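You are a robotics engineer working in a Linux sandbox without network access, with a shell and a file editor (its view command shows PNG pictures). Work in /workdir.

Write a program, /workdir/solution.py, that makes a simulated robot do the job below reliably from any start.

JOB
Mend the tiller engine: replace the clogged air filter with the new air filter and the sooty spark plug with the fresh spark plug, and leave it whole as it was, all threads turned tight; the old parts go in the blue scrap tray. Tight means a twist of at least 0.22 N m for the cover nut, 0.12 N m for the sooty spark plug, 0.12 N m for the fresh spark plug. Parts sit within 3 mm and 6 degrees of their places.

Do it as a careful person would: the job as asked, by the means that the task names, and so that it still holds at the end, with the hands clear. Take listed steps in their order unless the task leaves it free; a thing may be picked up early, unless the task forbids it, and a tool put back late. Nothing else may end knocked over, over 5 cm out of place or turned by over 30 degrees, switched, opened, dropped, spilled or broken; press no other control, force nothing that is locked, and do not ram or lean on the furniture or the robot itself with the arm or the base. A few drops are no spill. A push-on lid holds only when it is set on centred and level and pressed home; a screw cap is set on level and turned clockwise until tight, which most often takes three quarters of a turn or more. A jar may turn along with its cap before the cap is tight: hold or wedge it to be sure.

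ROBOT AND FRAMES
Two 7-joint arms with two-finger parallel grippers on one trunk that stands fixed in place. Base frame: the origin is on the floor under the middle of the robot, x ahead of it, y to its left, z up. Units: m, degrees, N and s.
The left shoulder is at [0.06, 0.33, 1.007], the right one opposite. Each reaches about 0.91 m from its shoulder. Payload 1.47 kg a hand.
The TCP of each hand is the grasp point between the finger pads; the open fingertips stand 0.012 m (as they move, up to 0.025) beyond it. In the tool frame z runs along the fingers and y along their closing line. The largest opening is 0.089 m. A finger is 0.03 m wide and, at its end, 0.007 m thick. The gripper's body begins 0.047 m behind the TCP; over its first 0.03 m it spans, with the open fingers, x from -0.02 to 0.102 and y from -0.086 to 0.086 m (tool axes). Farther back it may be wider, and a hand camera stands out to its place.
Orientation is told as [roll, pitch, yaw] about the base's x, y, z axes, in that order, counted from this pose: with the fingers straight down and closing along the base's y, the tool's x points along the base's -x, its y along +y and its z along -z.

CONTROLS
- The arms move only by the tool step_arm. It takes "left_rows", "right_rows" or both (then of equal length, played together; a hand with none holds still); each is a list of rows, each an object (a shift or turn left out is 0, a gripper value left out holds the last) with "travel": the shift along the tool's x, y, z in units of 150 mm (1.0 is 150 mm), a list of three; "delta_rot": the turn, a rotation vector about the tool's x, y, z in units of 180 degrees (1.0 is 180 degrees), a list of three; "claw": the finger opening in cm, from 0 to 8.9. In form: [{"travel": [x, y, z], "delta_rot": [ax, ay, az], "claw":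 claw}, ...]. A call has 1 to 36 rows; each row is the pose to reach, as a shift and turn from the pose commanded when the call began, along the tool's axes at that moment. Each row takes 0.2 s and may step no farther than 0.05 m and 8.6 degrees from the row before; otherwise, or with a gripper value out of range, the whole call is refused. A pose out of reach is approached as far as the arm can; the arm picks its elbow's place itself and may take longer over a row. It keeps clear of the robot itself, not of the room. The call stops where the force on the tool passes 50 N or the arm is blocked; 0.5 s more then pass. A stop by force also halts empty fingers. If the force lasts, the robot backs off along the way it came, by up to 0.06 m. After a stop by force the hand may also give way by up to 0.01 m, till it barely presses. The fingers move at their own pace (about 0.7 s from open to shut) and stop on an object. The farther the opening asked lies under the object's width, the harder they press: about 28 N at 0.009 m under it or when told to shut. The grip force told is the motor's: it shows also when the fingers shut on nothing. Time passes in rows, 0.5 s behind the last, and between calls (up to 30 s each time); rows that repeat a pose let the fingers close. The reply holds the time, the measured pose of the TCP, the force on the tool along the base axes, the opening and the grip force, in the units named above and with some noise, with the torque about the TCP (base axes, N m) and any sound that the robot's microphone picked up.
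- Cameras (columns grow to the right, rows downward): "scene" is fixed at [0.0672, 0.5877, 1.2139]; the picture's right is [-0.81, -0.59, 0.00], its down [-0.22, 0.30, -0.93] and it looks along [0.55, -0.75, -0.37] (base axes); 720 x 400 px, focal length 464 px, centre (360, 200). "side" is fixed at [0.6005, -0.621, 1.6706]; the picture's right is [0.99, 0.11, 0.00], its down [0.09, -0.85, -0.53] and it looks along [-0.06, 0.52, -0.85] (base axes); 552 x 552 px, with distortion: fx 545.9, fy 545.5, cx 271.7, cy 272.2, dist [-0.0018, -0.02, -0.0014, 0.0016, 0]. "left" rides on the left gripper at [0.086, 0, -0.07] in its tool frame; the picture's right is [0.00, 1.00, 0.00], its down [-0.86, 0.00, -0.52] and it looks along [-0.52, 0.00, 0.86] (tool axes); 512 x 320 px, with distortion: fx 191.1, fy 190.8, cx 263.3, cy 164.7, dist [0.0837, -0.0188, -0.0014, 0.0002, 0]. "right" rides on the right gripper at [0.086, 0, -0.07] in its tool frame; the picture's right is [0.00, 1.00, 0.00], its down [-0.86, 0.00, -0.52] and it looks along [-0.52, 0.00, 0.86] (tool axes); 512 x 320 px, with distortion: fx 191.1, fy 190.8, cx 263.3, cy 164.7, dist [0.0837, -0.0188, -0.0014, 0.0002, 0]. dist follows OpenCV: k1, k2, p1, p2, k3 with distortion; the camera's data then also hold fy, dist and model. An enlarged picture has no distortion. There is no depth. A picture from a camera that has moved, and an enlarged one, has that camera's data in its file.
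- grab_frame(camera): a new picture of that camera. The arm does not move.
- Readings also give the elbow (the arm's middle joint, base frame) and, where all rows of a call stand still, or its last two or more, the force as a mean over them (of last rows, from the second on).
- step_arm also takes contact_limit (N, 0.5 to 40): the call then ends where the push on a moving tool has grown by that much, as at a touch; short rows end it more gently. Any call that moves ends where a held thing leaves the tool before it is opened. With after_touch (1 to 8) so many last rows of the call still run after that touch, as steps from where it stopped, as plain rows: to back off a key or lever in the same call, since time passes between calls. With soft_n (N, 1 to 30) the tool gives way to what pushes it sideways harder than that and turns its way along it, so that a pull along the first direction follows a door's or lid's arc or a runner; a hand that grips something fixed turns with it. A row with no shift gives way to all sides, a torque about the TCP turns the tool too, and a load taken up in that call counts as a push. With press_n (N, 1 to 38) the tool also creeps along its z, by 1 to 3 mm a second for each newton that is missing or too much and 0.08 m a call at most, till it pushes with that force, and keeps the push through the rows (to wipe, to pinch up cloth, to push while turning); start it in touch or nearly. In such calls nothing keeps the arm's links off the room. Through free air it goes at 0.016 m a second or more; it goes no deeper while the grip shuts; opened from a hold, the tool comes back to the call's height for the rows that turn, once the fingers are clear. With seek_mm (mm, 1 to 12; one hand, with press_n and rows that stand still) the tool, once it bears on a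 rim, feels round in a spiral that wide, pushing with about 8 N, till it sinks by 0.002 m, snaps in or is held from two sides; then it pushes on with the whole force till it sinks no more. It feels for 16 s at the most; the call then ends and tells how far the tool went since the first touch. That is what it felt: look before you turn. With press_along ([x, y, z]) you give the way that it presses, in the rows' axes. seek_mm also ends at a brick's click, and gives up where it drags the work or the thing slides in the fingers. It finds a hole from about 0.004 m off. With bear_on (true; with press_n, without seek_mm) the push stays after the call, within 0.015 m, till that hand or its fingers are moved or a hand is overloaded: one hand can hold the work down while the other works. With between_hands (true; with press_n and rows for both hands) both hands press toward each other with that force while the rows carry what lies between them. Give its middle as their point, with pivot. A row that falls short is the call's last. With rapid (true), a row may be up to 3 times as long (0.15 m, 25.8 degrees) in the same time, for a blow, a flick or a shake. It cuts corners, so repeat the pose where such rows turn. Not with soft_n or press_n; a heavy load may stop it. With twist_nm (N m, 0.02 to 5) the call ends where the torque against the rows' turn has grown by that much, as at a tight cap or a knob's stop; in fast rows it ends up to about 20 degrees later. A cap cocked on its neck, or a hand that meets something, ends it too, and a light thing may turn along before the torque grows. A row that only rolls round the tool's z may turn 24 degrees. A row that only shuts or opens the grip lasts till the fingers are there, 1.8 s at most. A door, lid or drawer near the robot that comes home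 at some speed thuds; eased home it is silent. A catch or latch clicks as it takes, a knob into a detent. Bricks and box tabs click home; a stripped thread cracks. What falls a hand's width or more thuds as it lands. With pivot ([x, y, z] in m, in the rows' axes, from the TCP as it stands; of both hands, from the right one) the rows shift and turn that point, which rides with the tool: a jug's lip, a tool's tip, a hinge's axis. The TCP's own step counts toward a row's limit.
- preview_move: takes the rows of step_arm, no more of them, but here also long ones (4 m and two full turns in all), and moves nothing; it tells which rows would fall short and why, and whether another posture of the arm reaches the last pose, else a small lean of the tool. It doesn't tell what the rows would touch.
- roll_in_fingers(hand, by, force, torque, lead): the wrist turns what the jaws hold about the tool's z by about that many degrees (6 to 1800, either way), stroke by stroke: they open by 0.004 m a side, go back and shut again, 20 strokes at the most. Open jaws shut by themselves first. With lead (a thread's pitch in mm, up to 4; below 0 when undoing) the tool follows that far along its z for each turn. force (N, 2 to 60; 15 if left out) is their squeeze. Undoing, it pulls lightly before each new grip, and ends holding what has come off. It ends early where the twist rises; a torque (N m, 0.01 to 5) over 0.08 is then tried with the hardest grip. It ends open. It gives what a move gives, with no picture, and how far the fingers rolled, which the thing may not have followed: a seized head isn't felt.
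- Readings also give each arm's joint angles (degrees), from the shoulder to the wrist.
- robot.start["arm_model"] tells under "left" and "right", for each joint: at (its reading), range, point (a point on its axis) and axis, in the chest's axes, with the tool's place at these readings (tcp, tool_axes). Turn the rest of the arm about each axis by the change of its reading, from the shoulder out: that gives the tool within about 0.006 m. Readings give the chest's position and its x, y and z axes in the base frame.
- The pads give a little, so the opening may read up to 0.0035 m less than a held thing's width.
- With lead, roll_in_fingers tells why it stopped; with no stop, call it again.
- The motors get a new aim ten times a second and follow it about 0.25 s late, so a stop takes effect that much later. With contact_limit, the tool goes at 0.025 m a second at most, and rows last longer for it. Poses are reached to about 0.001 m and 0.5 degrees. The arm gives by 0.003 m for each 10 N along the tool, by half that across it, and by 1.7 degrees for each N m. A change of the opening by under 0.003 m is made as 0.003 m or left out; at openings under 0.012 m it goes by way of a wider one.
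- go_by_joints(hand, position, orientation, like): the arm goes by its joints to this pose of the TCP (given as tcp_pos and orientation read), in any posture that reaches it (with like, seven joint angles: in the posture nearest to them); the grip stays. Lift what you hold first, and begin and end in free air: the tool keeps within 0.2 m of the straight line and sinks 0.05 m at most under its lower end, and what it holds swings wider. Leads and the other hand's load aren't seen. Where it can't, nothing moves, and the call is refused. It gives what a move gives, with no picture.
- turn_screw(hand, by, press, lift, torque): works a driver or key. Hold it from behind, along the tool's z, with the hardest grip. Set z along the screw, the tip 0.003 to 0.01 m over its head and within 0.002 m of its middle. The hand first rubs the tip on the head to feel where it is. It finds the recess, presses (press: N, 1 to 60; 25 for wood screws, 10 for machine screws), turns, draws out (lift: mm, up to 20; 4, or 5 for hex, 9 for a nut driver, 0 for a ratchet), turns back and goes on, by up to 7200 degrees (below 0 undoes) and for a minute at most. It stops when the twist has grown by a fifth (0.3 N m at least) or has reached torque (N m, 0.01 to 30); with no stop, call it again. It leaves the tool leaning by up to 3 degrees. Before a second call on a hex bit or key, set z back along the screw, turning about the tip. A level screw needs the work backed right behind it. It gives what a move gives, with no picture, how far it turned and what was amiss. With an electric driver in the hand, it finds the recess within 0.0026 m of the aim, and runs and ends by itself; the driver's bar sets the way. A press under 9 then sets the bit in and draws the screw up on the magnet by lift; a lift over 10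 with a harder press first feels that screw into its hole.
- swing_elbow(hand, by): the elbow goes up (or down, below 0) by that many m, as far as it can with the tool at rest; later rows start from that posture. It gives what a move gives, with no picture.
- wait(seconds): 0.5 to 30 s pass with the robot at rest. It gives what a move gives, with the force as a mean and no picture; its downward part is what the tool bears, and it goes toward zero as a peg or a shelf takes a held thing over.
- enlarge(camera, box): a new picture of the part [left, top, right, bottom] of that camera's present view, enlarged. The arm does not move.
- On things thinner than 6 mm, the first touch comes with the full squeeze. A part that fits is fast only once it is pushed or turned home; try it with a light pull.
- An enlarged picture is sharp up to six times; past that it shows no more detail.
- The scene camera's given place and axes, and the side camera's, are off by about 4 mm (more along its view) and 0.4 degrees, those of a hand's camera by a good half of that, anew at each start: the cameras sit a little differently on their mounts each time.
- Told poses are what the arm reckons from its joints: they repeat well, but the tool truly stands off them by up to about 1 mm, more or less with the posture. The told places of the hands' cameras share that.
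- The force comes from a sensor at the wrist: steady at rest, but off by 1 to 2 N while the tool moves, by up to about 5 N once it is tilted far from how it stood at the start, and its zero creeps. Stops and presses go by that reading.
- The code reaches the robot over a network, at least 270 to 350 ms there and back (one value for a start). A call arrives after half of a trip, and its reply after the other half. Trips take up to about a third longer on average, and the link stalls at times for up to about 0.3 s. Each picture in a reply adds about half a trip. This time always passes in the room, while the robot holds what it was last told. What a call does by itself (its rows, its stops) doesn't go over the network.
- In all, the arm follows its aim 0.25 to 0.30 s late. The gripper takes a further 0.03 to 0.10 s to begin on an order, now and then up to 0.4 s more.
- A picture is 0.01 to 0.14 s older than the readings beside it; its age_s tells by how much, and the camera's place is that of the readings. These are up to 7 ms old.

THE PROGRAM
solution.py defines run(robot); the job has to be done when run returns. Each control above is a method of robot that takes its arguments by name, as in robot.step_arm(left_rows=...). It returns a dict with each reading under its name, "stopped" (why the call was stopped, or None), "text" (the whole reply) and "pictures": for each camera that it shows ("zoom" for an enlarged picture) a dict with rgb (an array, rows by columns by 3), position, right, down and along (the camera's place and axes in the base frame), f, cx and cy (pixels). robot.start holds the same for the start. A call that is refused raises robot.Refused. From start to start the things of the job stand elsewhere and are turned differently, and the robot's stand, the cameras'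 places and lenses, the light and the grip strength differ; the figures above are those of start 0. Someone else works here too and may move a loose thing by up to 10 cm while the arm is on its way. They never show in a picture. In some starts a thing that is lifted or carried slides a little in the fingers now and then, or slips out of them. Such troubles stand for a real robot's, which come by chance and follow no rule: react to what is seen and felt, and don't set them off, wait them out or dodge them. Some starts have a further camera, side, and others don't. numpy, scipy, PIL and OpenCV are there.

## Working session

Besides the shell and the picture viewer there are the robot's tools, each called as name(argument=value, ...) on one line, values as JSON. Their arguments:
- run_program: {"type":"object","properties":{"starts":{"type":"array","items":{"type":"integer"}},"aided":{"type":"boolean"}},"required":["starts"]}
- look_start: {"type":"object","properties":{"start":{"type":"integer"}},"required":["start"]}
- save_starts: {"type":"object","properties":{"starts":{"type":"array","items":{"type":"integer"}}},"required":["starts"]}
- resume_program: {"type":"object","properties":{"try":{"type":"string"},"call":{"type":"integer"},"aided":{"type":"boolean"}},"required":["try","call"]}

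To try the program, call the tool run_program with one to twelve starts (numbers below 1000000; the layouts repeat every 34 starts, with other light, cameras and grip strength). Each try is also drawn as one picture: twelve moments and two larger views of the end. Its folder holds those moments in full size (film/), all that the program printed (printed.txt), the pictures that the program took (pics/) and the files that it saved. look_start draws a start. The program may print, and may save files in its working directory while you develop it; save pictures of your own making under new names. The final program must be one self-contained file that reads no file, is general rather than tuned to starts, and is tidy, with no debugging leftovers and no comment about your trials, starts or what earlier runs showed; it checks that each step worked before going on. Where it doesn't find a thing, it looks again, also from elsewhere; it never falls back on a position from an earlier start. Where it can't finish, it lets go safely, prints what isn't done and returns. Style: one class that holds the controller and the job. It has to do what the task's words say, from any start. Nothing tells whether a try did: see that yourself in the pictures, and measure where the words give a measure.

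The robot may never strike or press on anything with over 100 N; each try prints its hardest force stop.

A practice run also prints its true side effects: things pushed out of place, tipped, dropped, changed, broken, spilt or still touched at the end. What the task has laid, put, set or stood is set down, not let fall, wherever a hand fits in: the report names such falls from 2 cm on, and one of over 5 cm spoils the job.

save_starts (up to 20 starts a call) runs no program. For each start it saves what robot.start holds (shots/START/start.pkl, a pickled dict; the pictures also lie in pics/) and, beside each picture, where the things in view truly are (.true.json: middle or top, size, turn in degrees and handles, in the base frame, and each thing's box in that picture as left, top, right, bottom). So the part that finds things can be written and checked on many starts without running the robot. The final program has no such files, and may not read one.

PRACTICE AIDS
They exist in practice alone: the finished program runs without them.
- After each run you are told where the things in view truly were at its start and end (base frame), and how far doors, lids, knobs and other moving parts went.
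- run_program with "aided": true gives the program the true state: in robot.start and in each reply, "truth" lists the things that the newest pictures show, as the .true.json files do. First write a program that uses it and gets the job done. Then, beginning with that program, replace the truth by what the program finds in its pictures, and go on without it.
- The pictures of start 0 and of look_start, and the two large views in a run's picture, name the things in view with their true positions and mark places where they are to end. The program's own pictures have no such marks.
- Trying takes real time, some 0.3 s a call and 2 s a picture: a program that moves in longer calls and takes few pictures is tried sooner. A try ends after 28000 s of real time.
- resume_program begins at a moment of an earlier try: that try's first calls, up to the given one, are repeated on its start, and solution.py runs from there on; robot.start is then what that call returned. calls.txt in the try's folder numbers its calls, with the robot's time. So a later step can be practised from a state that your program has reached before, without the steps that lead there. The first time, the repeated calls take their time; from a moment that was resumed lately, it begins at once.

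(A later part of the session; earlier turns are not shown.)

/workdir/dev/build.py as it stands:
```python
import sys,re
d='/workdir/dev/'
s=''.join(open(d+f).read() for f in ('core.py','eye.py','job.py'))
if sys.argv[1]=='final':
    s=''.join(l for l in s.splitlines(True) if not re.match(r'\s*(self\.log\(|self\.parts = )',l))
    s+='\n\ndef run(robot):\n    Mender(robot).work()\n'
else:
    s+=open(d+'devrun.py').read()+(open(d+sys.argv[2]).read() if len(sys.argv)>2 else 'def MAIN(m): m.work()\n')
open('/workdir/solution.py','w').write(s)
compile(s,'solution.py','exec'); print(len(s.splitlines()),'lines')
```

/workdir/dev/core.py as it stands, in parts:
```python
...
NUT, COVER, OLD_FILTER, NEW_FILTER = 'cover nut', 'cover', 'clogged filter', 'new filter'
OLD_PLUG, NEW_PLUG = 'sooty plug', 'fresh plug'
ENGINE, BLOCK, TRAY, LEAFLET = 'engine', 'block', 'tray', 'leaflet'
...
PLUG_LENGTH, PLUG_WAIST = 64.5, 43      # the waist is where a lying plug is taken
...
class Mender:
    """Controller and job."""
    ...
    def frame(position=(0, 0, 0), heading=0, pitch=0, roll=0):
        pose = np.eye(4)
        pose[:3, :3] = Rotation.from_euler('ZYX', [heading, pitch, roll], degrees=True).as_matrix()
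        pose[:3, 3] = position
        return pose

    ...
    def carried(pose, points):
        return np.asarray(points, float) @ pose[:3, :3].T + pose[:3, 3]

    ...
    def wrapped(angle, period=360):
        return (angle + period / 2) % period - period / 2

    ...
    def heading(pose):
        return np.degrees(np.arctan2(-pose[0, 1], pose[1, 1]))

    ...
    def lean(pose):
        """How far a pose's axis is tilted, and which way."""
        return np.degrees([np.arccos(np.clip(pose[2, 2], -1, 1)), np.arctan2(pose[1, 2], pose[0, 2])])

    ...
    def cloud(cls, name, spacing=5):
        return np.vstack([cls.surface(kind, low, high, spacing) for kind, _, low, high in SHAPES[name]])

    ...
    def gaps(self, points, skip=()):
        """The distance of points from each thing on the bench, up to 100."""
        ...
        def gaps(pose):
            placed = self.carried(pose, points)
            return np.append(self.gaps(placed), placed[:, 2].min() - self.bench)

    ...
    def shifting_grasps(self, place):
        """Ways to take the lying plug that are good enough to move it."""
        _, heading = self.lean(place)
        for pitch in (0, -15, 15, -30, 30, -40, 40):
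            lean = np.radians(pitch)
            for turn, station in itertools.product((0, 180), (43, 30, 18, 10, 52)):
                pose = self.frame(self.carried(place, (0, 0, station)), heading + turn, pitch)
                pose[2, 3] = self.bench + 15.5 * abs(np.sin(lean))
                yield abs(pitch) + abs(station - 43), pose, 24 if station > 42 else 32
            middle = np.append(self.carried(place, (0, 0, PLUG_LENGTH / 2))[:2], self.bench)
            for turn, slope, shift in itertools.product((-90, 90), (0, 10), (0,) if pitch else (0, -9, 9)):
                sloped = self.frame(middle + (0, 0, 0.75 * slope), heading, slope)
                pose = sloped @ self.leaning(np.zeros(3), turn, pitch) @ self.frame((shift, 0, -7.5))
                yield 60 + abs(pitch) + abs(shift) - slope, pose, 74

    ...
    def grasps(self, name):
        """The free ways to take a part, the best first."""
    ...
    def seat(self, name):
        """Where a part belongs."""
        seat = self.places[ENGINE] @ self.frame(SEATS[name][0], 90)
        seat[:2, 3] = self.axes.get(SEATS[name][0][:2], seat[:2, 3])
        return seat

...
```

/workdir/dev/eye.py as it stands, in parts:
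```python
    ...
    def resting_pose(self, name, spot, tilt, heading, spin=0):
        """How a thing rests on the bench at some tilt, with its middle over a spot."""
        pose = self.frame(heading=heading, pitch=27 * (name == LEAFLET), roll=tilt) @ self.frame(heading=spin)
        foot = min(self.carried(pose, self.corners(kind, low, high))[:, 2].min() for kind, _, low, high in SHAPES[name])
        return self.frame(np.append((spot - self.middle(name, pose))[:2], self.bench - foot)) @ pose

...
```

```bash
cd /workdir/dev; grep -v "rests" ../runs/049_start156/log.txt | grep -v "play [0-9]* {} " | cut -c1-190
```

```text
708 c8   shut 13.3
709 c9 DROP sooty plug [600.61 -61.89 879.5 ]
716 c13  cand sooty plug [0.7, 0.6, 0.5, 0.45]
716 c14   see sooty plug 1.88 at [602. -62. 895.] h 114 shift 1.9
716 c14 step 0 sooty plug
726 c18   see sooty plug 1.75 at [600. -59. 895.] h 115 shift 3.3
740 c30   shut 20.6
754 c37   shut 20.6
766 c43   shut 20.6
773 c46    play 7 {'contact_limit': 4} [599.49 -62.42 888.9 ] 176 20.6 [0.1, 0.0, -1.3] [0.0, 0.02, 0.01] 
773 c46 free sooty plug 900.84 [599.36 -62.13]
781 c50   see tray 0.97 at [611. 167. 754.] h 0 shift 2.9
788 c53    play 12 {'contact_limit': 4} [634.92 177.24 764.52] 42 20.6 [0.6, 0.1, -1.5] [0.07, -0.03, 0.04] 
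792 c55    play 37 {'contact_limit': 3} [634.58 177.3  755.12] 42 20.6 [0.6, 0.1, -0.8] [0.08, -0.03, 0.03] stopped in row 10 (right hand): the force on the tool change
794 c59   see sooty plug 1.56 at [618. 153. 750.] h [  98. -121.] shift 16.2
802 c62  cand block [2.29, 0.12, 0.1, 0.09]
802 c63   see block 2.6 at [ 552. -321.  752.] h 0 shift 1.4
802 c65  cand fresh plug [0.75, 0.71, 0.7, 0.58]
802 c66   see fresh plug 0.47 at [ 552. -320.  772.] h 57 shift 2.1
802 c67   see fresh plug 1.2 at [ 690. -384.  749.] h [98. 74.] shift 1.8
802 c67 step 1 fresh plug
812 c71   see block 2.07 at [ 551. -320.  752.] h 0 shift 1.3
816 c75   see fresh plug 1.14 at [ 689. -380.  749.] h [98. 74.] shift 4.5
829 c83   shut 12.9
832 c85 FORCE 1 stopped in row 4 (right hand): the held thing left the tool; the commanded pose is now the measured one [] [] ['travel', 'follow', '<lambda>', 'told', 'play']
832 c85 DROP fresh plug [ 585.4  -376.92  815.38]
836 c89  cand fresh plug [0.81, 0.76, 0.69, 0.66]
836 c90   see fresh plug 0.77 at [784.  45. 749.] h [ 98. -80.] shift 19.0
836 c91   see fresh plug 1.1 at [ 636. -346.  749.] h [98. 86.] shift 13.0
836 c92   see fresh plug 0.41 at [ 553. -325.  772.] h 40 shift 3.4
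836 c93   see fresh plug 1.15 at [ 636. -346.  749.] h [98. 86.] shift 3.4
847 c97   see block 2.22 at [ 551. -320.  752.] h 0 shift 0.3
852 c101   see fresh plug 1.15 at [ 635. -343.  749.] h [98. 86.] shift 3.2
866 c110   shut 12.9
873 c113    play 12 {'contact_limit': 4} [ 605.97 -455.48  746.  ] -13 12.9 [0.0, -0.2, -0.9] [0.02, 0.0, 0.01] 
875 c114    play 37 {'contact_limit': 3} [ 605.97 -455.58  741.1 ] -13 12.9 [0.2, -0.1, -0.6] [-0.01, 0.02, 0.01] stopped in row 6 (right hand): the force on the tool changed
880 c120   see fresh plug 1.23 at [ 596. -454.  749.] h [ 98. -13.] shift 1.1
897 c132   shut 12.9
904 c136 level [ -26.   32.   -4.  127.   87.   83. -158.] [0.2369, -0.4219, 1.228]
906 c137    play 4 {'contact_limit': 4} [ 550.81 -320.22  811.03] 61 12.9 [1.3, 0.6, -2.1] [0.18, -0.08, 0.12] 
908 c139    play 15 {'contact_limit': 3} [ 551.32 -318.79  808.8 ] 61 12.9 [0.9, 0.4, -1.6] [0.14, -0.04, 0.14] stopped in row 4 (right hand): the force on the tool changed
908 c139 block 0 0.0 -1.63
910 c141    play 1 {'contact_limit': 4} [ 552.49 -319.33  811.49] 61 12.9 [1.2, 0.6, -1.6] [0.12, -0.05, 0.11] 
914 c144    play 15 {'contact_limit': 3} [ 552.99 -318.33  810.09] 61 12.9 [1.1, 0.8, -1.0] [0.15, -0.08, 0.09] stopped in row 3 (right hand): the force on the tool changed
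914 c144 block -2 0.0 -2.91
916 c146    play 2 {'contact_limit': 4} [ 550.6  -322.13  811.99] 61 12.9 [1.3, 0.9, -1.7] [0.13, -0.05, 0.11] 
918 c148    play 15 {'contact_limit': 3} [ 550.78 -321.57  810.4 ] 61 12.9 [1.5, 0.8, -0.6] [0.14, -0.07, 0.11] stopped in row 3 (right hand): the force on the tool changed
918 c148 block 2 0.0 -3.23
921 c150    play 2 {'contact_limit': 4} [ 553.56 -319.68  811.56] 61 12.9 [1.4, 0.6, -1.8] [0.14, -0.06, 0.14] 
923 c152    play 15 {'contact_limit': 3} [ 553.65 -319.71  810.39] 61 12.9 [1.3, 0.8, -1.2] [0.17, -0.08, 0.1] stopped in row 3 (right hand): the force on the tool changed
923 c152 block -1 -1.73 -3.21
925 c154    play 2 {'contact_limit': 4} [ 550.16 -318.08  811.26] 61 12.9 [1.2, 0.6, -1.8] [0.14, -0.06, 0.11] 
930 c157    play 15 {'contact_limit': 3} [ 550.66 -318.58  800.86] 61 12.9 [1.4, 0.8, -1.2] [0.17, -0.08, 0.13] stopped in row 11 (right hand): the force on the tool change
930 c157 block -1 1.73 6.32
936 c161 back [  6.  10.  -6. 119.   1.  51. -61.] [0.1641, -0.3231, 1.2861]
940 c165   see fresh plug 0.77 at [ 552. -319.  787.] h 152 shift 1.7
951 c171   shut 20.6
951 c172 low fresh plug [-112.  -70.    0.] 50
955 c174 low fresh plug [-131.   45.    0.] 25
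964 c178    play 3 {'contact_limit': 4} [599.37 -62.09 889.2 ] 176 20.6 [0.3, -0.2, -1.0] [0.02, 0.04, 0.01] 
970 c182    play 10 {'contact_limit': 3} [598.5 -62.1 884. ] 176 20.6 [0.2, -0.3, -1.3] [0.05, 0.04, 0.01] stopped in row 6 (right hand): the force on the tool changed
970 c182 start fresh plug 0 8.0
975 c183    play 25 {'twist_nm': 0.15} [599.34 -62.42 882.  ] -124 20.6 [1.3, 0.1, -1.9] [0.06, 0.0, 0.01] 
977 c184    play 7 {'contact_limit': 4} [599.3 -62.4 882. ] -123 20.6 [-0.2, -0.4, -1.5] [0.04, 0.05, 0.0] stopped in row 3 (right hand): the force on the tool changed
986 c190   shut 20.6
992 c191    play 26 {'twist_nm': 0.15} [599.56 -62.08 879.8 ] -124 20.6 [-0.2, -0.4, -0.2] [0.06, 0.0, 0.0] 
1000 c195   shut 13.3
1001 c196 DROP fresh plug [599.06 -62.1  879.76]
1007 c200  cand fresh plug [0.7, 0.46, 0.45, 0.45]
1007 c201   see fresh plug 1.5 at [602. -62. 895.] h 115 shift 2.6
1018 c205   see fresh plug 0.9 at [600. -60. 895.] h 115 shift 3.1
1025 c209   shut 20.6
1040 c218   shut 20.6
1050 c223   shut 20.6
1057 c226    play 7 {'contact_limit': 4} [598.59 -61.96 887.7 ] 176 20.6 [0.1, -0.4, -1.1] [0.06, 0.03, 0.01] 
1057 c226 free fresh plug 901.47 [599.19 -62.08]
1057 c227 low fresh plug [121.  87.   0.] 120
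1061 c229 low fresh plug [121.  87.   0.] 0
1067 c233    play 4 {'contact_limit': 4} [598.75 -61.36 888.2 ] 177 20.6 [0.1, -0.5, -0.8] [0.08, 0.03, 0.02] 
1071 c235    play 10 {'contact_limit': 3} [598.94 -61.7  877.8 ] 176 20.6 [-0.1, -0.4, -0.3] [0.07, 0.0, 0.02] stopped in row 10 (right hand): the force on the tool change
1071 c235 start fresh plug 0 2.53
1077 c236    play 25 {'twist_nm': 0.15} [599.15 -62.53 876.5 ] -124 20.6 [3.3, 0.4, -1.4] [0.09, 0.03, 0.03] 
1078 c237    play 7 {'contact_limit': 4} [599.19 -62.54 876.5 ] -124 20.6 [0.2, -0.7, -0.8] [0.12, -0.01, 0.01] stopped in row 4 (right hand): the force on the tool changed
1088 c244   shut 20.6
1094 c245    play 25 {'twist_nm': 0.15} [599.53 -62.05 880.4 ] -124 20.6 [0.5, -0.6, -0.5] [0.1, 0.04, 0.02] 
1100 c248   shut 20.6
1106 c249    play 25 {'twist_nm': 0.15} [599.14 -62.51 879.2 ] -124 20.6 [-1.3, -3.5, 0.2] [0.12, -0.04, 0.03] 
1114 c254   shut 20.6
1120 c255    play 26 {'twist_nm': 0.15} [599.11 -62.47 878.1 ] -124 20.6 [0.1, 0.1, -0.6] [0.07, 0.02, 0.01] 
1131 c262   shut 20.6
1136 c263    play 25 {'twist_nm': 0.15} [599.75 -61.42 877.  ] -124 20.6 [0.8, 2.0, -0.6] [0.05, 0.01, 0.04] 
1147 c270   shut 20.6
1153 c271    play 26 {'twist_nm': 0.15} [599.46 -62.08 876.  ] -118 20.6 [-0.1, 0.2, -0.4] [0.13, -0.03, -0.19] stopped in row 26 (right hand): the torque grew by the amoun
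1159 c274   shut 20.6
1160 c275    play 35 {'twist_nm': 0.175} [599.74 -61.97 876.1 ] 121 20.6 [0.1, -0.4, -0.4] [0.12, 0.0, -0.16] stopped in row 2 (right hand): the torque grew by the amount
1164 c279 tighten [0.   0.22 0.21 0.2  0.36] 20.6
1164 c279 tight fresh plug 1794.3
1170 c283 END
```

```bash
cd /workdir/dev; python build.py final; awk 'length>120' ../solution.py; grep -n "self.log\|open(\|pickle\|truth" ../solution.py; python -m pyflakes ../solution.py 2>&1 | head; cp ../solution.py final_050.py; cp core.py core_050.py; diff final_045.py final_050.py | head -70
```

```text
1465 lines
python3.13: No module named pyflakes
596c596
<                     raise RuntimeError(f'lost the grip on the {name}')
---
>                     raise InterruptedError(f'the {name} is not felt between the fingers')
816,818c816,822
<     def regrip(self, side):
<         """Let go of the threaded part, swing the wrist to one side and grip it again."""
<         name = self.held
---
>     def on_thread(self, height):
>         """The pose of the held part when it stands on its thread at a height above its seat."""
>         return self.frame(self.seat(self.held)[:3, 3] + (0, 0, height), self.heading(self.pose()))
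> 
>     def regrip(self, side, height):
>         """Let go of the threaded part, swing the wrist to one side and grip the part again at its height."""
>         name, place = self.held, self.on_thread(height)
820c824
<         self.places[name][:2, 3] = self.seat(name)[:2, 3]
---
>         self.places[name] = place
825,830c829
<             raise RuntimeError(f'lost the grip on the {name}')
< 
<     def note_level(self, height):
<         """Note that the held part stands on its thread at a height above its seat."""
<         place = self.frame(self.seat(self.held)[:3, 3] + (0, 0, height), self.heading(self.pose()))
<         self.in_hand = inv(self.pose()) @ place
---
>             raise InterruptedError(f'the {name} is not felt between the fingers')
870c869,870
<             self.note_level(min(PITCH * turned / 360, 7))
---
>             height = min(PITCH * turned / 360, 7)
>             self.in_hand = inv(self.pose()) @ self.on_thread(height)
874c874
<             self.regrip(-1)
---
>             self.regrip(-1, height)
907,908c907
<             self.note_level(max(6.4 - PITCH * turned / 360, 0))
<             self.regrip(1)
---
>             self.regrip(1, max(6.4 - PITCH * turned / 360, 0))
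```

run_program(starts=[164,165,166,167,168,169,170,171,172,173,174,175])

```text
start 164: the program ran to its end; ended at 886 s after 493 calls; force stops 0; side effects: none; picture: runs/050_start164/film.png
truly, at the start (base frame, m): new air filter middle [0.468, -0.162, 0.764], turned -37.0 degrees; air cleaner cover middle [0.6, -0.032, 0.865], turned -90.0 degrees; fresh spark plug middle [0.702, -0.256, 0.749], turned 45.0 degrees; cover nut middle [0.6, -0.032, 0.909], turned -90.0 degrees; sooty spark plug middle [0.6, 0.088, 0.895], turned -90.0 degrees; blue scrap tray top [0.61, 0.32, 0.744], turned -90.0 degrees; scrap tray middle [0.61, 0.32, 0.755], turned -90.0 degrees
truly, at the end (base frame, m): new air filter middle [0.601, -0.032, 0.856], turned -31.0 degrees; air cleaner cover middle [0.601, -0.033, 0.865], turned -89.0 degrees; fresh spark plug middle [0.562, -0.125, 0.749], turned -57.0 degrees; cover nut middle [0.6, -0.032, 0.909], turned 80.0 degrees; clogged air filter middle [0.647, 0.271, 0.768], turned -100.0 degrees; sooty spark plug middle [0.586, 0.303, 0.753], turned -56.0 degrees; blue scrap tray top [0.61, 0.32, 0.744], turned -90.0 degrees; scrap tray middle [0.61, 0.32, 0.755], turned -90.0 degrees
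Searching, since the cover nut has slipped from the fingers.
Searching, since the fresh plug has slipped from the fingers.
Stopped: no way to take the fresh plug.
Not done: fit the fresh plug.

start 165: the program ran to its end; ended at 948 s after 528 calls; force stops 0; side effects: none; picture: runs/050_start165/film.png
truly, at the start (base frame, m): new air filter middle [0.504, -0.27, 0.764], turned -153.0 degrees; air cleaner cover middle [0.6, -0.032, 0.865], turned -90.0 degrees; fresh spark plug middle [0.576, -0.092, 0.749], turned 80.0 degrees; cover nut middle [0.6, -0.032, 0.909], turned -90.0 degrees; sooty spark plug middle [0.6, 0.088, 0.895], turned -90.0 degrees; blue scrap tray top [0.61, 0.32, 0.744], turned -90.0 degrees
truly, at the end (base frame, m): new air filter middle [0.6, -0.032, 0.856], turned -132.0 degrees; air cleaner cover middle [0.6, -0.032, 0.865], turned -95.0 degrees; fresh spark plug middle [0.6, 0.088, 0.895], turned 8.0 degrees; cover nut middle [0.6, -0.032, 0.909], turned 79.0 degrees; clogged air filter middle [0.645, 0.263, 0.768], turned -109.0 degrees; sooty spark plug middle [0.591, 0.304, 0.753], turned -79.0 degrees; blue scrap tray top [0.61, 0.32, 0.744], turned -90.0 degrees; scrap tray middle [0.61, 0.32, 0.755], turned -90.0 degrees
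Searching, since the cover nut has slipped from the fingers.
Searching, since the clogged filter has slipped from the fingers.
The engine is mended.

start 166: the program ran to its end; ended at 1035 s after 555 calls; force stops 0; side effects: none; picture: runs/050_start166/film.png
truly, at the start (base frame, m): new air filter middle [0.648, 0.004, 0.764], turned 80.0 degrees; air cleaner cover middle [0.6, 0.168, 0.865], turned -90.0 degrees; fresh spark plug middle [0.685, 0.181, 0.749], turned -142.0 degrees; cover nut middle [0.6, 0.168, 0.909], turned -90.0 degrees; sooty spark plug middle [0.6, 0.288, 0.895], turned -90.0 degrees; blue scrap tray top [0.61, 0.52, 0.744], turned -90.0 degrees; scrap tray middle [0.61, 0.52, 0.755], turned -90.0 degrees
truly, at the end (base frame, m): new air filter middle [0.601, 0.167, 0.856], turned 92.0 degrees; air cleaner cover middle [0.6, 0.169, 0.865], turned -90.0 degrees; fresh spark plug middle [0.6, 0.288, 0.895], turned -94.0 degrees; cover nut middle [0.6, 0.168, 0.909], turned 34.0 degrees; clogged air filter middle [0.576, 0.57, 0.768], turned -57.0 degrees; sooty spark plug middle [0.59, 0.502, 0.753], turned 143.0 degrees; blue scrap tray top [0.61, 0.52, 0.744], turned -90.0 degrees; scrap tray middle [0.61, 0.52, 0.755], turned -90.0 degrees
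The engine is mended.

start 167: the program ran to its end; ended at 882 s after 518 calls; force stops 0; side effects: none; picture: runs/050_start167/film.png
truly, at the start (base frame, m): new air filter middle [0.746, -0.294, 0.764], turned 88.0 degrees; air cleaner cover middle [0.6, -0.332, 0.865], turned -90.0 degrees; fresh spark plug middle [0.604, -0.551, 0.749], turned 126.0 degrees; cover nut middle [0.6, -0.332, 0.909], turned -90.0 degrees; sooty spark plug middle [0.6, -0.212, 0.895], turned -90.0 degrees; blue scrap tray top [0.61, 0.02, 0.744], turned -90.0 degrees; scrap tray middle [0.61, 0.02, 0.755], turned -90.0 degrees
truly, at the end (base frame, m): new air filter middle [0.6, -0.332, 0.856], turned 84.0 degrees; air cleaner cover middle [0.599, -0.332, 0.865], turned -90.0 degrees; fresh spark plug middle [0.6, -0.212, 0.895], turned -78.0 degrees; cover nut middle [0.6, -0.332, 0.909], turned 53.0 degrees; clogged air filter middle [0.575, 0.07, 0.768], turned -59.0 degrees; sooty spark plug middle [0.585, 0.003, 0.753], turned 108.0 degrees; blue scrap tray top [0.61, 0.02, 0.744], turned -90.0 degrees; scrap tray middle [0.61, 0.02, 0.755], turned -90.0 degrees
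The engine is mended.

start 168: the program ran to its end; ended at 996 s after 566 calls; force stops 0; side effects: none; picture: runs/050_start168/film.png
truly, at the start (base frame, m): new air filter middle [0.675, -0.137, 0.764], turned 0.0 degrees; air cleaner cover middle [0.6, -0.032, 0.865], turned -90.0 degrees; fresh spark plug middle [0.495, -0.077, 0.749], turned -40.0 degrees; cover nut middle [0.6, -0.032, 0.909], turned -90.0 degrees; sooty spark plug middle [0.6, 0.088, 0.895], turned -90.0 degrees; blue scrap tray top [0.61, 0.32, 0.744], turned -90.0 degrees
truly, at the end (base frame, m): new air filter middle [0.601, -0.031, 0.856], turned 11.0 degrees; air cleaner cover middle [0.6, -0.032, 0.865], turned 2.0 degrees; fresh spark plug middle [0.6, 0.088, 0.895], turned -53.0 degrees; cover nut middle [0.6, -0.032, 0.909], turned -99.0 degrees; clogged air filter middle [0.644, 0.267, 0.768], turned -71.0 degrees; sooty spark plug middle [0.592, 0.308, 0.753], turned -83.0 degrees; blue scrap tray top [0.61, 0.32, 0.744], turned -90.0 degrees; scrap tray middle [0.61, 0.32, 0.755], turned -90.0 degrees
Searching, since the clogged filter has slipped from the fingers.
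Searching, since the clogged filter has slipped from the fingers.
Searching, since the clogged filter has slipped from the fingers.
Searching, since the cover has slipped from the fingers.
The engine is mended.

start 169: the program ran to its end; ended at 1013 s after 553 calls; force stops 0; side effects: none; picture: runs/050_start169/film.png
truly, at the start (base frame, m): new air filter middle [0.716, -0.255, 0.764], turned 73.0 degrees; air cleaner cover middle [0.6, -0.132, 0.865], turned -90.0 degrees; fresh spark plug middle [0.528, -0.151, 0.752], turned 85.0 degrees; cover nut middle [0.6, -0.132, 0.909], turned -90.0 degrees; sooty spark plug middle [0.6, -0.012, 0.895], turned -90.0 degrees; blue scrap tray top [0.61, 0.22, 0.744], turned -90.0 degrees
truly, at the end (base frame, m): new air filter middle [0.601, -0.132, 0.856], turned 87.0 degrees; air cleaner cover middle [0.599, -0.133, 0.865], turned -30.0 degrees; fresh spark plug middle [0.6, -0.012, 0.895], turned -59.0 degrees; cover nut middle [0.6, -0.132, 0.909], turned -112.0 degrees; clogged air filter middle [0.64, 0.163, 0.768], turned -61.0 degrees; sooty spark plug middle [0.586, 0.205, 0.753], turned -91.0 degrees; blue scrap tray top [0.61, 0.22, 0.744], turned -90.0 degrees; scrap tray middle [0.61, 0.22, 0.755], turned -90.0 degrees; leaflet middle [0.879, 0.097, 0.873], turned -75.0 degrees
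Searching, since the cover nut has slipped from the fingers.
Searching, since the cover has slipped from the fingers.
The engine is mended.

start 170: the program ran to its end; ended at 915 s after 526 calls; force stops 0; side effects: none; picture: runs/050_start170/film.png
truly, at the start (base frame, m): new air filter middle [0.463, -0.122, 0.764], turned -27.0 degrees; air cleaner cover middle [0.6, -0.182, 0.865], turned -90.0 degrees; fresh spark plug middle [0.559, -0.414, 0.749], turned -54.0 degrees; cover nut middle [0.6, -0.182, 0.909], turned -90.0 degrees; sooty spark plug middle [0.6, -0.062, 0.895], turned -90.0 degrees; blue scrap tray top [0.61, 0.17, 0.744], turned -90.0 degrees
truly, at the end (base frame, m): new air filter middle [0.601, -0.183, 0.856], turned -39.0 degrees; air cleaner cover middle [0.599, -0.182, 0.865], turned -90.0 degrees; fresh spark plug middle [0.6, -0.062, 0.895], turned -64.0 degrees; cover nut middle [0.6, -0.182, 0.909], turned -115.0 degrees; clogged air filter middle [0.573, 0.226, 0.768], turned -62.0 degrees; sooty spark plug middle [0.604, 0.158, 0.753], turned 153.0 degrees; blue scrap tray top [0.61, 0.17, 0.744], turned -90.0 degrees; scrap tray middle [0.61, 0.17, 0.755], turned -90.0 degrees
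The engine is mended.

start 171: the program ran to its end; ended at 910 s after 514 calls; force stops 0; side effects: none; picture: runs/050_start171/film.png
truly, at the start (base frame, m): new air filter middle [0.732, -0.167, 0.764], turned 1.0 degrees; air cleaner cover middle [0.6, -0.082, 0.865], turned -90.0 degrees; fresh spark plug middle [0.663, -0.3, 0.749], turned 6.0 degrees; cover nut middle [0.6, -0.082, 0.909], turned -90.0 degrees; sooty spark plug middle [0.6, 0.038, 0.895], turned -90.0 degrees; blue scrap tray top [0.61, 0.27, 0.744], turned -90.0 degrees
truly, at the end (base frame, m): new air filter middle [0.601, -0.083, 0.856], turned 12.0 degrees; air cleaner cover middle [0.6, -0.082, 0.865], turned -15.0 degrees; fresh spark plug middle [0.6, 0.038, 0.895], turned -55.0 degrees; cover nut middle [0.6, -0.082, 0.909], turned 77.0 degrees; clogged air filter middle [0.645, 0.212, 0.768], turned -83.0 degrees; sooty spark plug middle [0.588, 0.251, 0.753], turned -87.0 degrees; blue scrap tray top [0.61, 0.27, 0.744], turned -90.0 degrees; scrap tray middle [0.61, 0.27, 0.755], turned -90.0 degrees
Searching, since the cover nut has slipped from the fingers.
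Searching, since the cover has slipped from the fingers.
The engine is mended.

start 172: the program ran to its end; ended at 996 s after 578 calls; force stops 0; side effects: none; picture: runs/050_start172/film.png
truly, at the start (base frame, m): new air filter middle [0.735, -0.227, 0.764], turned 100.0 degrees; air cleaner cover middle [0.6, -0.132, 0.865], turned -90.0 degrees; fresh spark plug middle [0.706, -0.149, 0.749], turned -75.0 degrees; cover nut middle [0.6, -0.132, 0.909], turned -90.0 degrees; sooty spark plug middle [0.6, -0.012, 0.895], turned -90.0 degrees; blue scrap tray top [0.61, 0.22, 0.744], turned -90.0 degrees
truly, at the end (base frame, m): new air filter middle [0.6, -0.133, 0.856], turned 112.0 degrees; air cleaner cover middle [0.599, -0.133, 0.865], turned -90.0 degrees; fresh spark plug middle [0.6, -0.012, 0.895], turned -59.0 degrees; cover nut middle [0.6, -0.132, 0.909], turned -108.0 degrees; clogged air filter middle [0.643, 0.194, 0.768], turned -62.0 degrees; sooty spark plug middle [0.585, 0.215, 0.753], turned 120.0 degrees; blue scrap tray top [0.61, 0.22, 0.744], turned -90.0 degrees; scrap tray middle [0.61, 0.22, 0.755], turned -90.0 degrees
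Searching, since the clogged filter has slipped from the fingers.
The engine is mended.

start 173: the program ran to its end; ended at 923 s after 523 calls; force stops 0; side effects: none; picture: runs/050_start173/film.png
truly, at the start (base frame, m): new air filter middle [0.73, -0.082, 0.764], turned 175.0 degrees; air cleaner cover middle [0.6, -0.032, 0.865], turned -90.0 degrees; fresh spark plug middle [0.59, -0.257, 0.749], turned 180.0 degrees; cover nut middle [0.6, -0.032, 0.909], turned -90.0 degrees; sooty spark plug middle [0.6, 0.088, 0.895], turned -90.0 degrees; blue scrap tray top [0.61, 0.32, 0.744], turned -90.0 degrees
truly, at the end (base frame, m): new air filter middle [0.601, -0.032, 0.856], turned -171.0 degrees; air cleaner cover middle [0.599, -0.032, 0.865], turned -90.0 degrees; fresh spark plug middle [0.6, 0.088, 0.895], turned -52.0 degrees; cover nut middle [0.6, -0.032, 0.909], turned -101.0 degrees; clogged air filter middle [0.646, 0.263, 0.768], turned -99.0 degrees; sooty spark plug middle [0.589, 0.306, 0.753], turned -88.0 degrees; blue scrap tray top [0.61, 0.32, 0.744], turned -90.0 degrees; scrap tray middle [0.61, 0.32, 0.755], turned -90.0 degrees
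The engine is mended.

start 174: the program ran to its end; ended at 950 s after 563 calls; force stops 0; side effects: none; picture: runs/050_start174/film.png
truly, at the start (base frame, m): new air filter middle [0.74, -0.059, 0.764], turned 98.0 degrees; air cleaner cover middle [0.6, -0.032, 0.865], turned -90.0 degrees; fresh spark plug middle [0.709, -0.237, 0.749], turned -163.0 degrees; cover nut middle [0.6, -0.032, 0.909], turned -90.0 degrees; sooty spark plug middle [0.6, 0.088, 0.895], turned -90.0 degrees; blue scrap tray top [0.61, 0.32, 0.744], turned -90.0 degrees
truly, at the end (base frame, m): new air filter middle [0.6, -0.032, 0.856], turned 111.0 degrees; air cleaner cover middle [0.6, -0.032, 0.865], turned -100.0 degrees; fresh spark plug middle [0.6, 0.088, 0.895], turned -52.0 degrees; cover nut middle [0.6, -0.032, 0.909], turned -116.0 degrees; clogged air filter middle [0.646, 0.264, 0.768], turned -104.0 degrees; sooty spark plug middle [0.587, 0.307, 0.753], turned -92.0 degrees; blue scrap tray top [0.61, 0.32, 0.744], turned -90.0 degrees; scrap tray middle [0.61, 0.32, 0.755], turned -90.0 degrees
The engine is mended.

start 175: the program ran to its end; ended at 958 s after 539 calls; force stops 0; side effects: none; picture: runs/050_start175/film.png
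truly, at the start (base frame, m): new air filter middle [0.569, -0.28, 0.764], turned -43.0 degrees; air cleaner cover middle [0.7, -0.232, 0.865], turned -90.0 degrees; fresh spark plug middle [0.711, -0.316, 0.749], turned -14.0 degrees; cover nut middle [0.7, -0.232, 0.909], turned -90.0 degrees; sooty spark plug middle [0.7, -0.112, 0.895], turned -90.0 degrees; blue scrap tray top [0.71, 0.12, 0.744], turned -90.0 degrees
truly, at the end (base frame, m): new air filter middle [0.701, -0.232, 0.856], turned -40.0 degrees; air cleaner cover middle [0.701, -0.232, 0.865], turned -89.0 degrees; fresh spark plug middle [0.7, -0.112, 0.895], turned -71.0 degrees; cover nut middle [0.7, -0.232, 0.909], turned 57.0 degrees; clogged air filter middle [0.725, 0.067, 0.768], turned -54.0 degrees; sooty spark plug middle [0.674, 0.103, 0.753], turned -72.0 degrees; blue scrap tray top [0.71, 0.12, 0.744], turned -90.0 degrees; scrap tray middle [0.71, 0.12, 0.755], turned -90.0 degrees; leaflet middle [0.987, -0.107, 0.873], turned -107.0 degrees
Searching, since the cover has slipped from the fingers.
The engine is mended.
```

View /workdir/runs/050_start164/film.png

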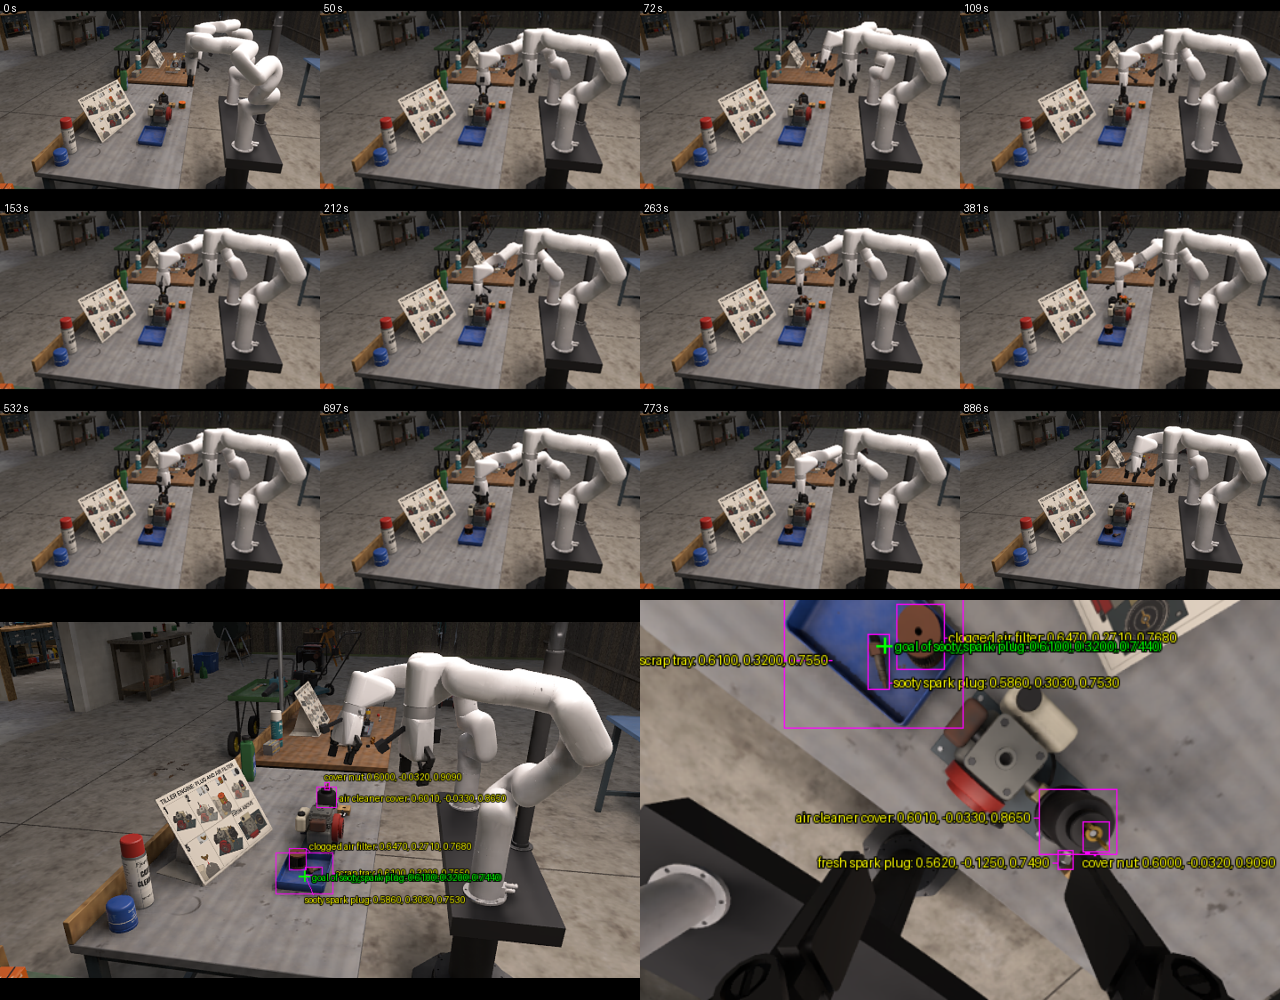

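```bash
cd /workdir/runs/050_start164; ls pics | grep png | tail -14 | tr '\n' ' '; echo; sed -n '440,500p' calls.txt | awk '{printf "%s %s %s | ", $1,$2,$4} END {print ""}'
```

```text
478_right.png 479_zoom.png 490_right.png 491_zoom.png 494_right.png 495_zoom.png 498_right.png 499_zoom.png 525_right.png 526_zoom.png 539_right.png 540_zoom.png 543_right.png 544_zoom.png 
440 799.0 enlarge | 441 800.7 preview_move | 442 806.2 step_arm | 443 806.5 grab_frame | 444 807.1 enlarge | 445 807.9 preview_move | 446 810.6 step_arm | 447 810.9 grab_frame | 448 811.4 enlarge | 449 813.5 step_arm | 450 814.6 step_arm | 451 815.7 step_arm | 452 816.7 step_arm | 453 819.8 step_arm | 454 821.9 step_arm | 455 823.0 step_arm | 456 824.4 step_arm | 457 824.9 preview_move | 458 829.1 step_arm | 459 829.5 preview_move | 460 832.8 step_arm | 461 834.4 step_arm | 462 835.5 step_arm | 463 836.5 step_arm | 464 837.5 step_arm | 465 838.6 step_arm | 466 842.5 step_arm | 467 843.8 step_arm | 468 845.0 step_arm | 469 845.4 preview_move | 470 848.6 step_arm | 471 851.0 preview_move | 472 852.7 step_arm | 473 853.0 grab_frame | 474 853.5 enlarge | 475 857.0 step_arm | 476 858.0 step_arm | 477 859.1 step_arm | 478 860.1 step_arm | 479 862.8 step_arm | 480 864.0 step_arm | 481 864.6 preview_move | 482 867.5 step_arm | 483 868.7 step_arm | 484 869.1 preview_move | 485 871.8 step_arm | 486 872.1 grab_frame | 487 875.5 enlarge | 488 876.9 preview_move | 489 879.5 step_arm | 490 879.8 grab_frame | 491 880.2 enlarge | 492 883.1 preview_move | 493 886.0 step_arm | 
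```

```bash
cd /workdir/runs/050_start164; python - <<'E'
from PIL import Image
fs=['525_right','526_zoom','539_right','540_zoom','543_right','544_zoom']
ims=[Image.open(f'pics/{f}.png').convert('RGB').resize((512,320)) for f in fs]
o=Image.new('RGB',(1024,960))
for i,im in enumerate(ims): o.paste(im,(512*(i%2),320*(i//2)))
o.save('/workdir/dev/m1.png')
E
cat /workdir/dev/eye.py | sed -n 110,175p
```

```text
        size = layers['edges'].shape[1::-1] + 2 * margin
        crop = np.column_stack([np.eye(2), margin - corner])
        windows = {key: cv2.warpAffine(maps[key], crop, size, flags=cv2.INTER_NEAREST) for key in layers}
        scores = sum(cv2.matchTemplate(windows[key], layer, cv2.TM_CCORR) for key, layer in layers.items())
        _, score, _, peak = cv2.minMaxLoc(cv2.GaussianBlur(scores, (0, 0), 1))
        return score, self.frame(np.append(np.linalg.lstsq(slope, peak - margin, rcond=None)[0], 0)) @ pose

    def middle(self, name, pose):
        corners = np.vstack([solid[2:] for solid in SHAPES[name]])
        return self.carried(pose, (corners.min(0) + corners.max(0)) / 2)

    def turned(self, name, pose, angle):
        """A pose turned about the upright through the thing's middle."""
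        middle = self.middle(name, pose)
        return self.frame(middle, angle) @ self.frame(-middle) @ pose

    def recognise(self, picture, name, guesses, radius):
        """The score and pose of the best match near any of some guesses."""
        maps = self.study(picture, name, guesses[0])

        def best(poses, within):
            return max((self.match(picture, maps, name, pose, within) for pose in poses), key=lambda found: found[0])

        score, pose = best(guesses, radius)
        for step in (6, 3, 1.5, 0.7):
            angles = (0,) if name in ROUND and abs(pose[2, 2]) > 0.95 else (0, -step, step)
            score, pose = best([self.turned(name, pose, angle) for angle in angles], 2 * step + 2)
        return score, pose

    def headings(self, name, pose):
        """A standing pose turned in all the ways that look different, a lying one through a quarter turn."""
        angles = TURNS[name] if abs(pose[2, 2]) > 0.8 else (-30, 0, 30) if name in ROUND else range(-45, 45, 15)
        return [self.turned(name, pose, angle) for angle in angles]

    def resting_pose(self, name, spot, tilt, heading, spin=0):
        """How a thing rests on the bench at some tilt, with its middle over a spot."""
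        pose = self.frame(heading=heading, pitch=27 * (name == LEAFLET), roll=tilt) @ self.frame(heading=spin)
        foot = min(self.carried(pose, self.corners(kind, low, high))[:, 2].min() for kind, _, low, high in SHAPES[name])
        return self.frame(np.append((spot - self.middle(name, pose))[:2], self.bench - foot)) @ pose

    def rests(self, name, spot):
        """The ways in which a thing can stand or lie at a spot, the lying ones for each quarter turn."""
        return [self.resting_pose(name, spot, tilt, heading, spin)
                for tilt in RESTS.get(name, [0]) for heading in range(0, 360, 90 if tilt % 180 else 360)
                for spin in ((-22, 22) if (name, tilt) == (NUT, 90) else (0,))]

    def settled(self, name, pose):
        """How a part comes to rest when it is let go in a pose."""
        tilt, way = self.lean(pose)
        rest = self.nearest_rest(name, tilt)
        return self.resting_pose(name, self.middle(name, pose), rest, way + 90 if rest else self.heading(pose))

    def candidates(self, picture, name, spots, spacing):
        """The scores and poses of the likeliest matches of a thing near some spots of the bench."""
        pixels = self.project(picture, spots)
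        shown = ((pixels > 0) & (pixels < picture['rgb'].shape[1::-1])).all(1)
        poses = [pose for spot in spots[shown] for pose in self.rests(name, spot)]
        maps = poses and self.study(picture, name, poses[len(poses) // 2])
        found = [self.match(picture, maps, name, turned, 0.6 * spacing)
                 for pose in poses for turned in self.headings(name, pose)]
        distinct = []
        for score, pose in sorted(found, key=lambda match: -match[0]):
            middle = self.middle(name, pose)
            if len(distinct) < 4 and all(norm(middle - self.middle(name, other)) > 25 for _, other in distinct):
                distinct += [(score, pose)] * bool(name == ENGINE or self.over_bench(middle))
        return distinct
```

View /workdir/dev/m1.png

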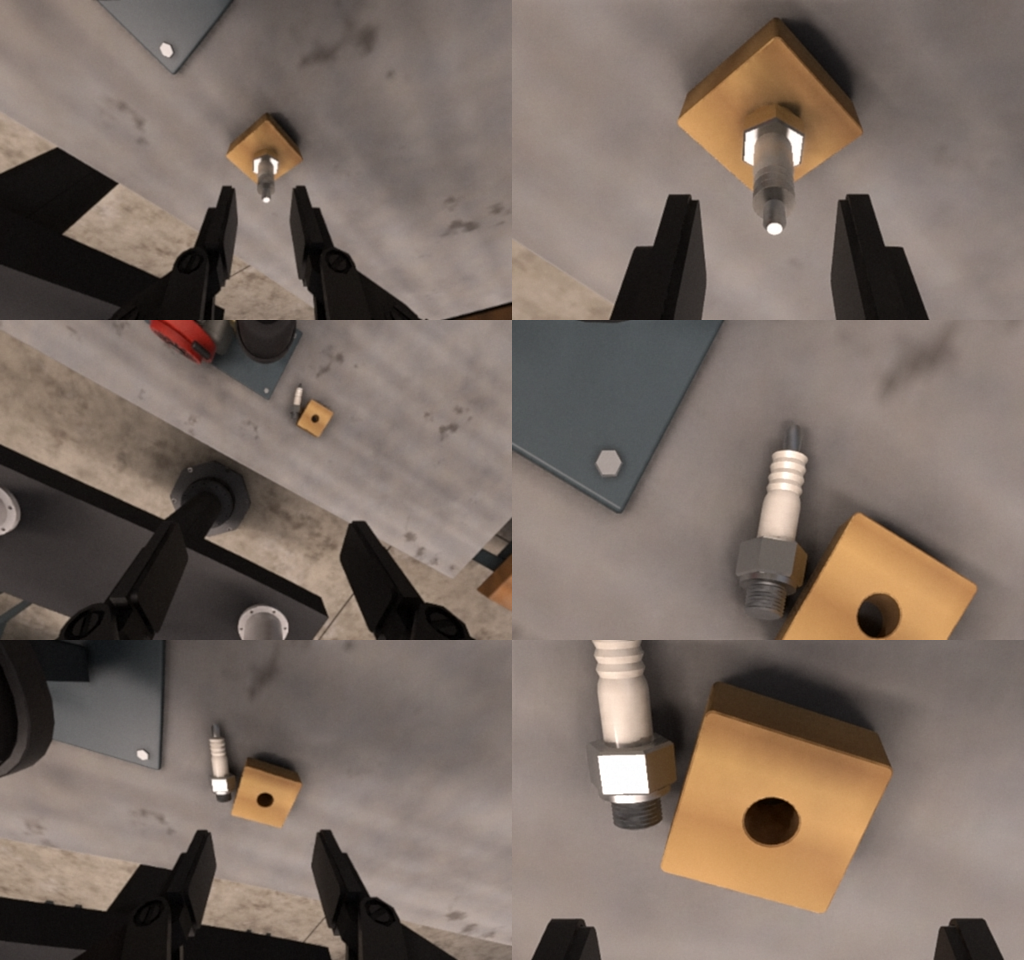

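```bash
cd /workdir/dev; cat > q1.py <<'E'
import sys, importlib.util, numpy as np, itertools, time
from multiprocessing import Pool
spec = importlib.util.spec_from_file_location('sol', sys.argv[1]); S = importlib.util.module_from_spec(spec); spec.loader.exec_module(S)
globals().update({k: v for k, v in vars(S).items() if k.isupper()})
class R:
    start = {'chest position': [0, 0, 1.007], 'right_orientation': [0, 0, -150], 'right_tcp_pos': [0.55, -0.17, 0.95], 'right_width': 0.06}
def world(y=-32):
    m = S.Mender(R); m.hand = 'right'
    m.places[ENGINE] = m.frame((600, y, 740))
    m.places.update({n: m.seat(n) for n in (COVER, NUT, NEW_FILTER)})
    m.places[BLOCK] = m.frame((550, y - 138, 740)); m.places[TRAY] = m.frame((610, y + 352, 740))
    return m
def test(arg):
    x, y, h = arg
    m = world(); p = m.resting_pose(NEW_PLUG, np.array((x, y, 740.)), 98, h)
    m.places[NEW_PLUG] = p
    g = next(m.grasps(NEW_PLUG), None)
    return arg, None if g is None else g[1]
if __name__ == '__main__':
    print('164:', [test((562 + dx, -125 + dy, h))[1] for dx, dy in ((0, 0), (1, 1), (-1, -1), (2, 2)) for h in (110, 113)])
    m = world(); p = m.resting_pose(NEW_PLUG, np.array((562, -125, 740.)), 98, 110); print(m.lean(p), m.gaps(m.carried(p, m.cloud(NEW_PLUG))))
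    rng = np.random.default_rng(0); args = []
    while len(args) < int(sys.argv[2]):
        a = (round(rng.uniform(470, 680)), round(rng.uniform(-230, -60)), round(rng.uniform(0, 360)))
        p = m.resting_pose(NEW_PLUG, np.array((a[0], a[1], 740.)), 98, a[2])
        if m.gaps(m.carried(p, m.cloud(NEW_PLUG))).min() > 0: args.append(a)
    t = time.time()
    with Pool(2) as P: res = P.map(test, args)
    bad = [a for a, g in res if g is None]
    print(len(bad), 'of', len(res), 'none;', round(time.time() - t), 's'); print(bad)
E
OMP_NUM_THREADS=1 python q1.py final_050.py 400
```

```text
164: [None, 24, 24, 24, None, None, 24, 24]
[98. 20.] [ 39.54032742  94.0947415  100.          98.49021337   2.31083154
 100.        ]
1 of 400 none; 36 s
[(507, -164, 23)]
```

```bash
cd /workdir/dev; cat > q2.py <<'E'
import sys; sys.argv += ['0'] * 2
from q1 import *
def test2(arg):
    x, y, h = arg
    m = world(); p = m.resting_pose(NEW_PLUG, np.array((x, y, 740.)), 98, h)
    m.places[NEW_PLUG] = p
    g = next(m.grasps(NEW_PLUG), None)
    return arg, None if g is None else g[1]
if __name__ == '__main__':
    m = world(); rng = np.random.default_rng(1); args = []
    while len(args) < int(sys.argv[2]):
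        a = (round(rng.uniform(490, 610)), round(rng.uniform(-230, -90)), round(rng.uniform(0, 360)))
        p = m.resting_pose(NEW_PLUG, np.array((a[0], a[1], 740.)), 98, a[2])
        if -1 < m.gaps(m.carried(p, m.cloud(NEW_PLUG)))[4] < 2.5: args.append(a)
    near = [(562 + dx, -125 + dy, h) for dx in (-2, 0, 2) for dy in (-2, 0, 2) for h in (107, 110, 113)]
    t = time.time()
    with Pool(2) as P: res = P.map(test2, args); r2 = P.map(test2, near)
    bad = [a for a, g in res if g is None]
    print(len(bad), 'of', len(res), 'none;', round(time.time() - t), 's'); print(bad)
    print('164:', sum(g is None for _, g in r2), 'of', len(r2))
E
OMP_NUM_THREADS=1 python q2.py final_050.py 200
sed 's/(43, 30, 18, 10, 52)/(43, 30, 18, 10, 52, 60, 3)/' final_050.py > v_a.py; OMP_NUM_THREADS=1 python q2.py v_a.py 200
```

```text
0 of 200 none; 45 s
[]
164: 14 of 27
0 of 200 none; 37 s
[]
164: 3 of 27
```

```bash
cd /workdir/dev; python - <<'E'
s=open('core.py').read()
a=s[s.index("            for turn, station in itertools.product((0, 180), (43, 30, 18, 10, 52)):"):s.index("            middle = np.append(self.carried(place, (0, 0, PLUG_LENGTH / 2))")]
b='''            for turn, station, roll in itertools.product((0, 180), (43, 30, 18, 10, 52, 58), (0, -10, 10)):
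                pose = self.frame(self.carried(place, (0, 0, station)), heading + turn, pitch, roll)
                pose[2, 3] = self.bench + 15.5 * abs(np.sin(lean)) + 0.25 * abs(roll)
                awkward = 60 * (station > 55) + 12 * abs(roll)
                yield abs(pitch) + abs(station - 43) + awkward, pose, 24 if station > 42 else 32
'''
s=s.replace(a,b); open('core.py','w').write(s)
E
python build.py final; cp ../solution.py v_b.py; cp final_050.py ../solution.py
OMP_NUM_THREADS=1 python q2.py v_b.py 60
cat > q3.py <<'E'
import sys; sys.argv += ['0'] * 2
from q1 import *
for a in [(562 + dx, -125 + dy, h) for dx, dy in ((0, 0), (-2, -2), (2, -2), (-2, 2), (0,-3)) for h in (107, 113)] + [(507, -164, 23)]:
    m = world(); p = m.resting_pose(NEW_PLUG, np.array((a[0], a[1], 740.)), 98, a[2]); m.places[NEW_PLUG] = p
    t = time.time(); gs = list(itertools.islice(m.grasps(NEW_PLUG), 10))
    out = []
    for g, o in gs[:4]:
        l = np.linalg.inv(p) @ g
        out.append((round(l[2, 3]), o, round(m.wrapped(m.heading(g) - m.lean(p)[1])), round(np.degrees(np.arcsin(-g[2, 0]))), round(np.degrees(np.arcsin(g[2, 1])))))
    print(a, len(gs), round(time.time() - t, 1), out)
E
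OMP_NUM_THREADS=1 python q3.py v_b.py
```

```text
1466 lines
0 of 60 none; 24 s
[]
164: 4 of 27
(562, -125, 107) 1 3.2 [(32, 74, -90, 15, -10)]
(562, -125, 113) 2 2.9 [(52, 24, 0, -15, 0), (58, 24, 0, -15, 0)]
(560, -127, 107) 0 3.3 []
(560, -127, 113) 1 2.8 [(58, 24, 0, -15, 0)]
(564, -127, 107) 1 3.2 [(57, 24, -5, -30, -9)]
(564, -127, 113) 2 2.9 [(58, 24, 0, -15, 0), (58, 24, 3, -15, 10)]
(560, -123, 107) 2 3.3 [(32, 74, -90, 15, -10), (33, 74, -90, 29, -10)]
(560, -123, 113) 2 2.9 [(58, 24, 0, -15, 0), (58, 24, 3, -15, 10)]
(562, -128, 107) 0 3.3 []
(562, -128, 113) 0 2.9 []
(507, -164, 23) 2 4.2 [(10, 32, 6, -40, 8), (10, 32, -174, 40, -8)]
```

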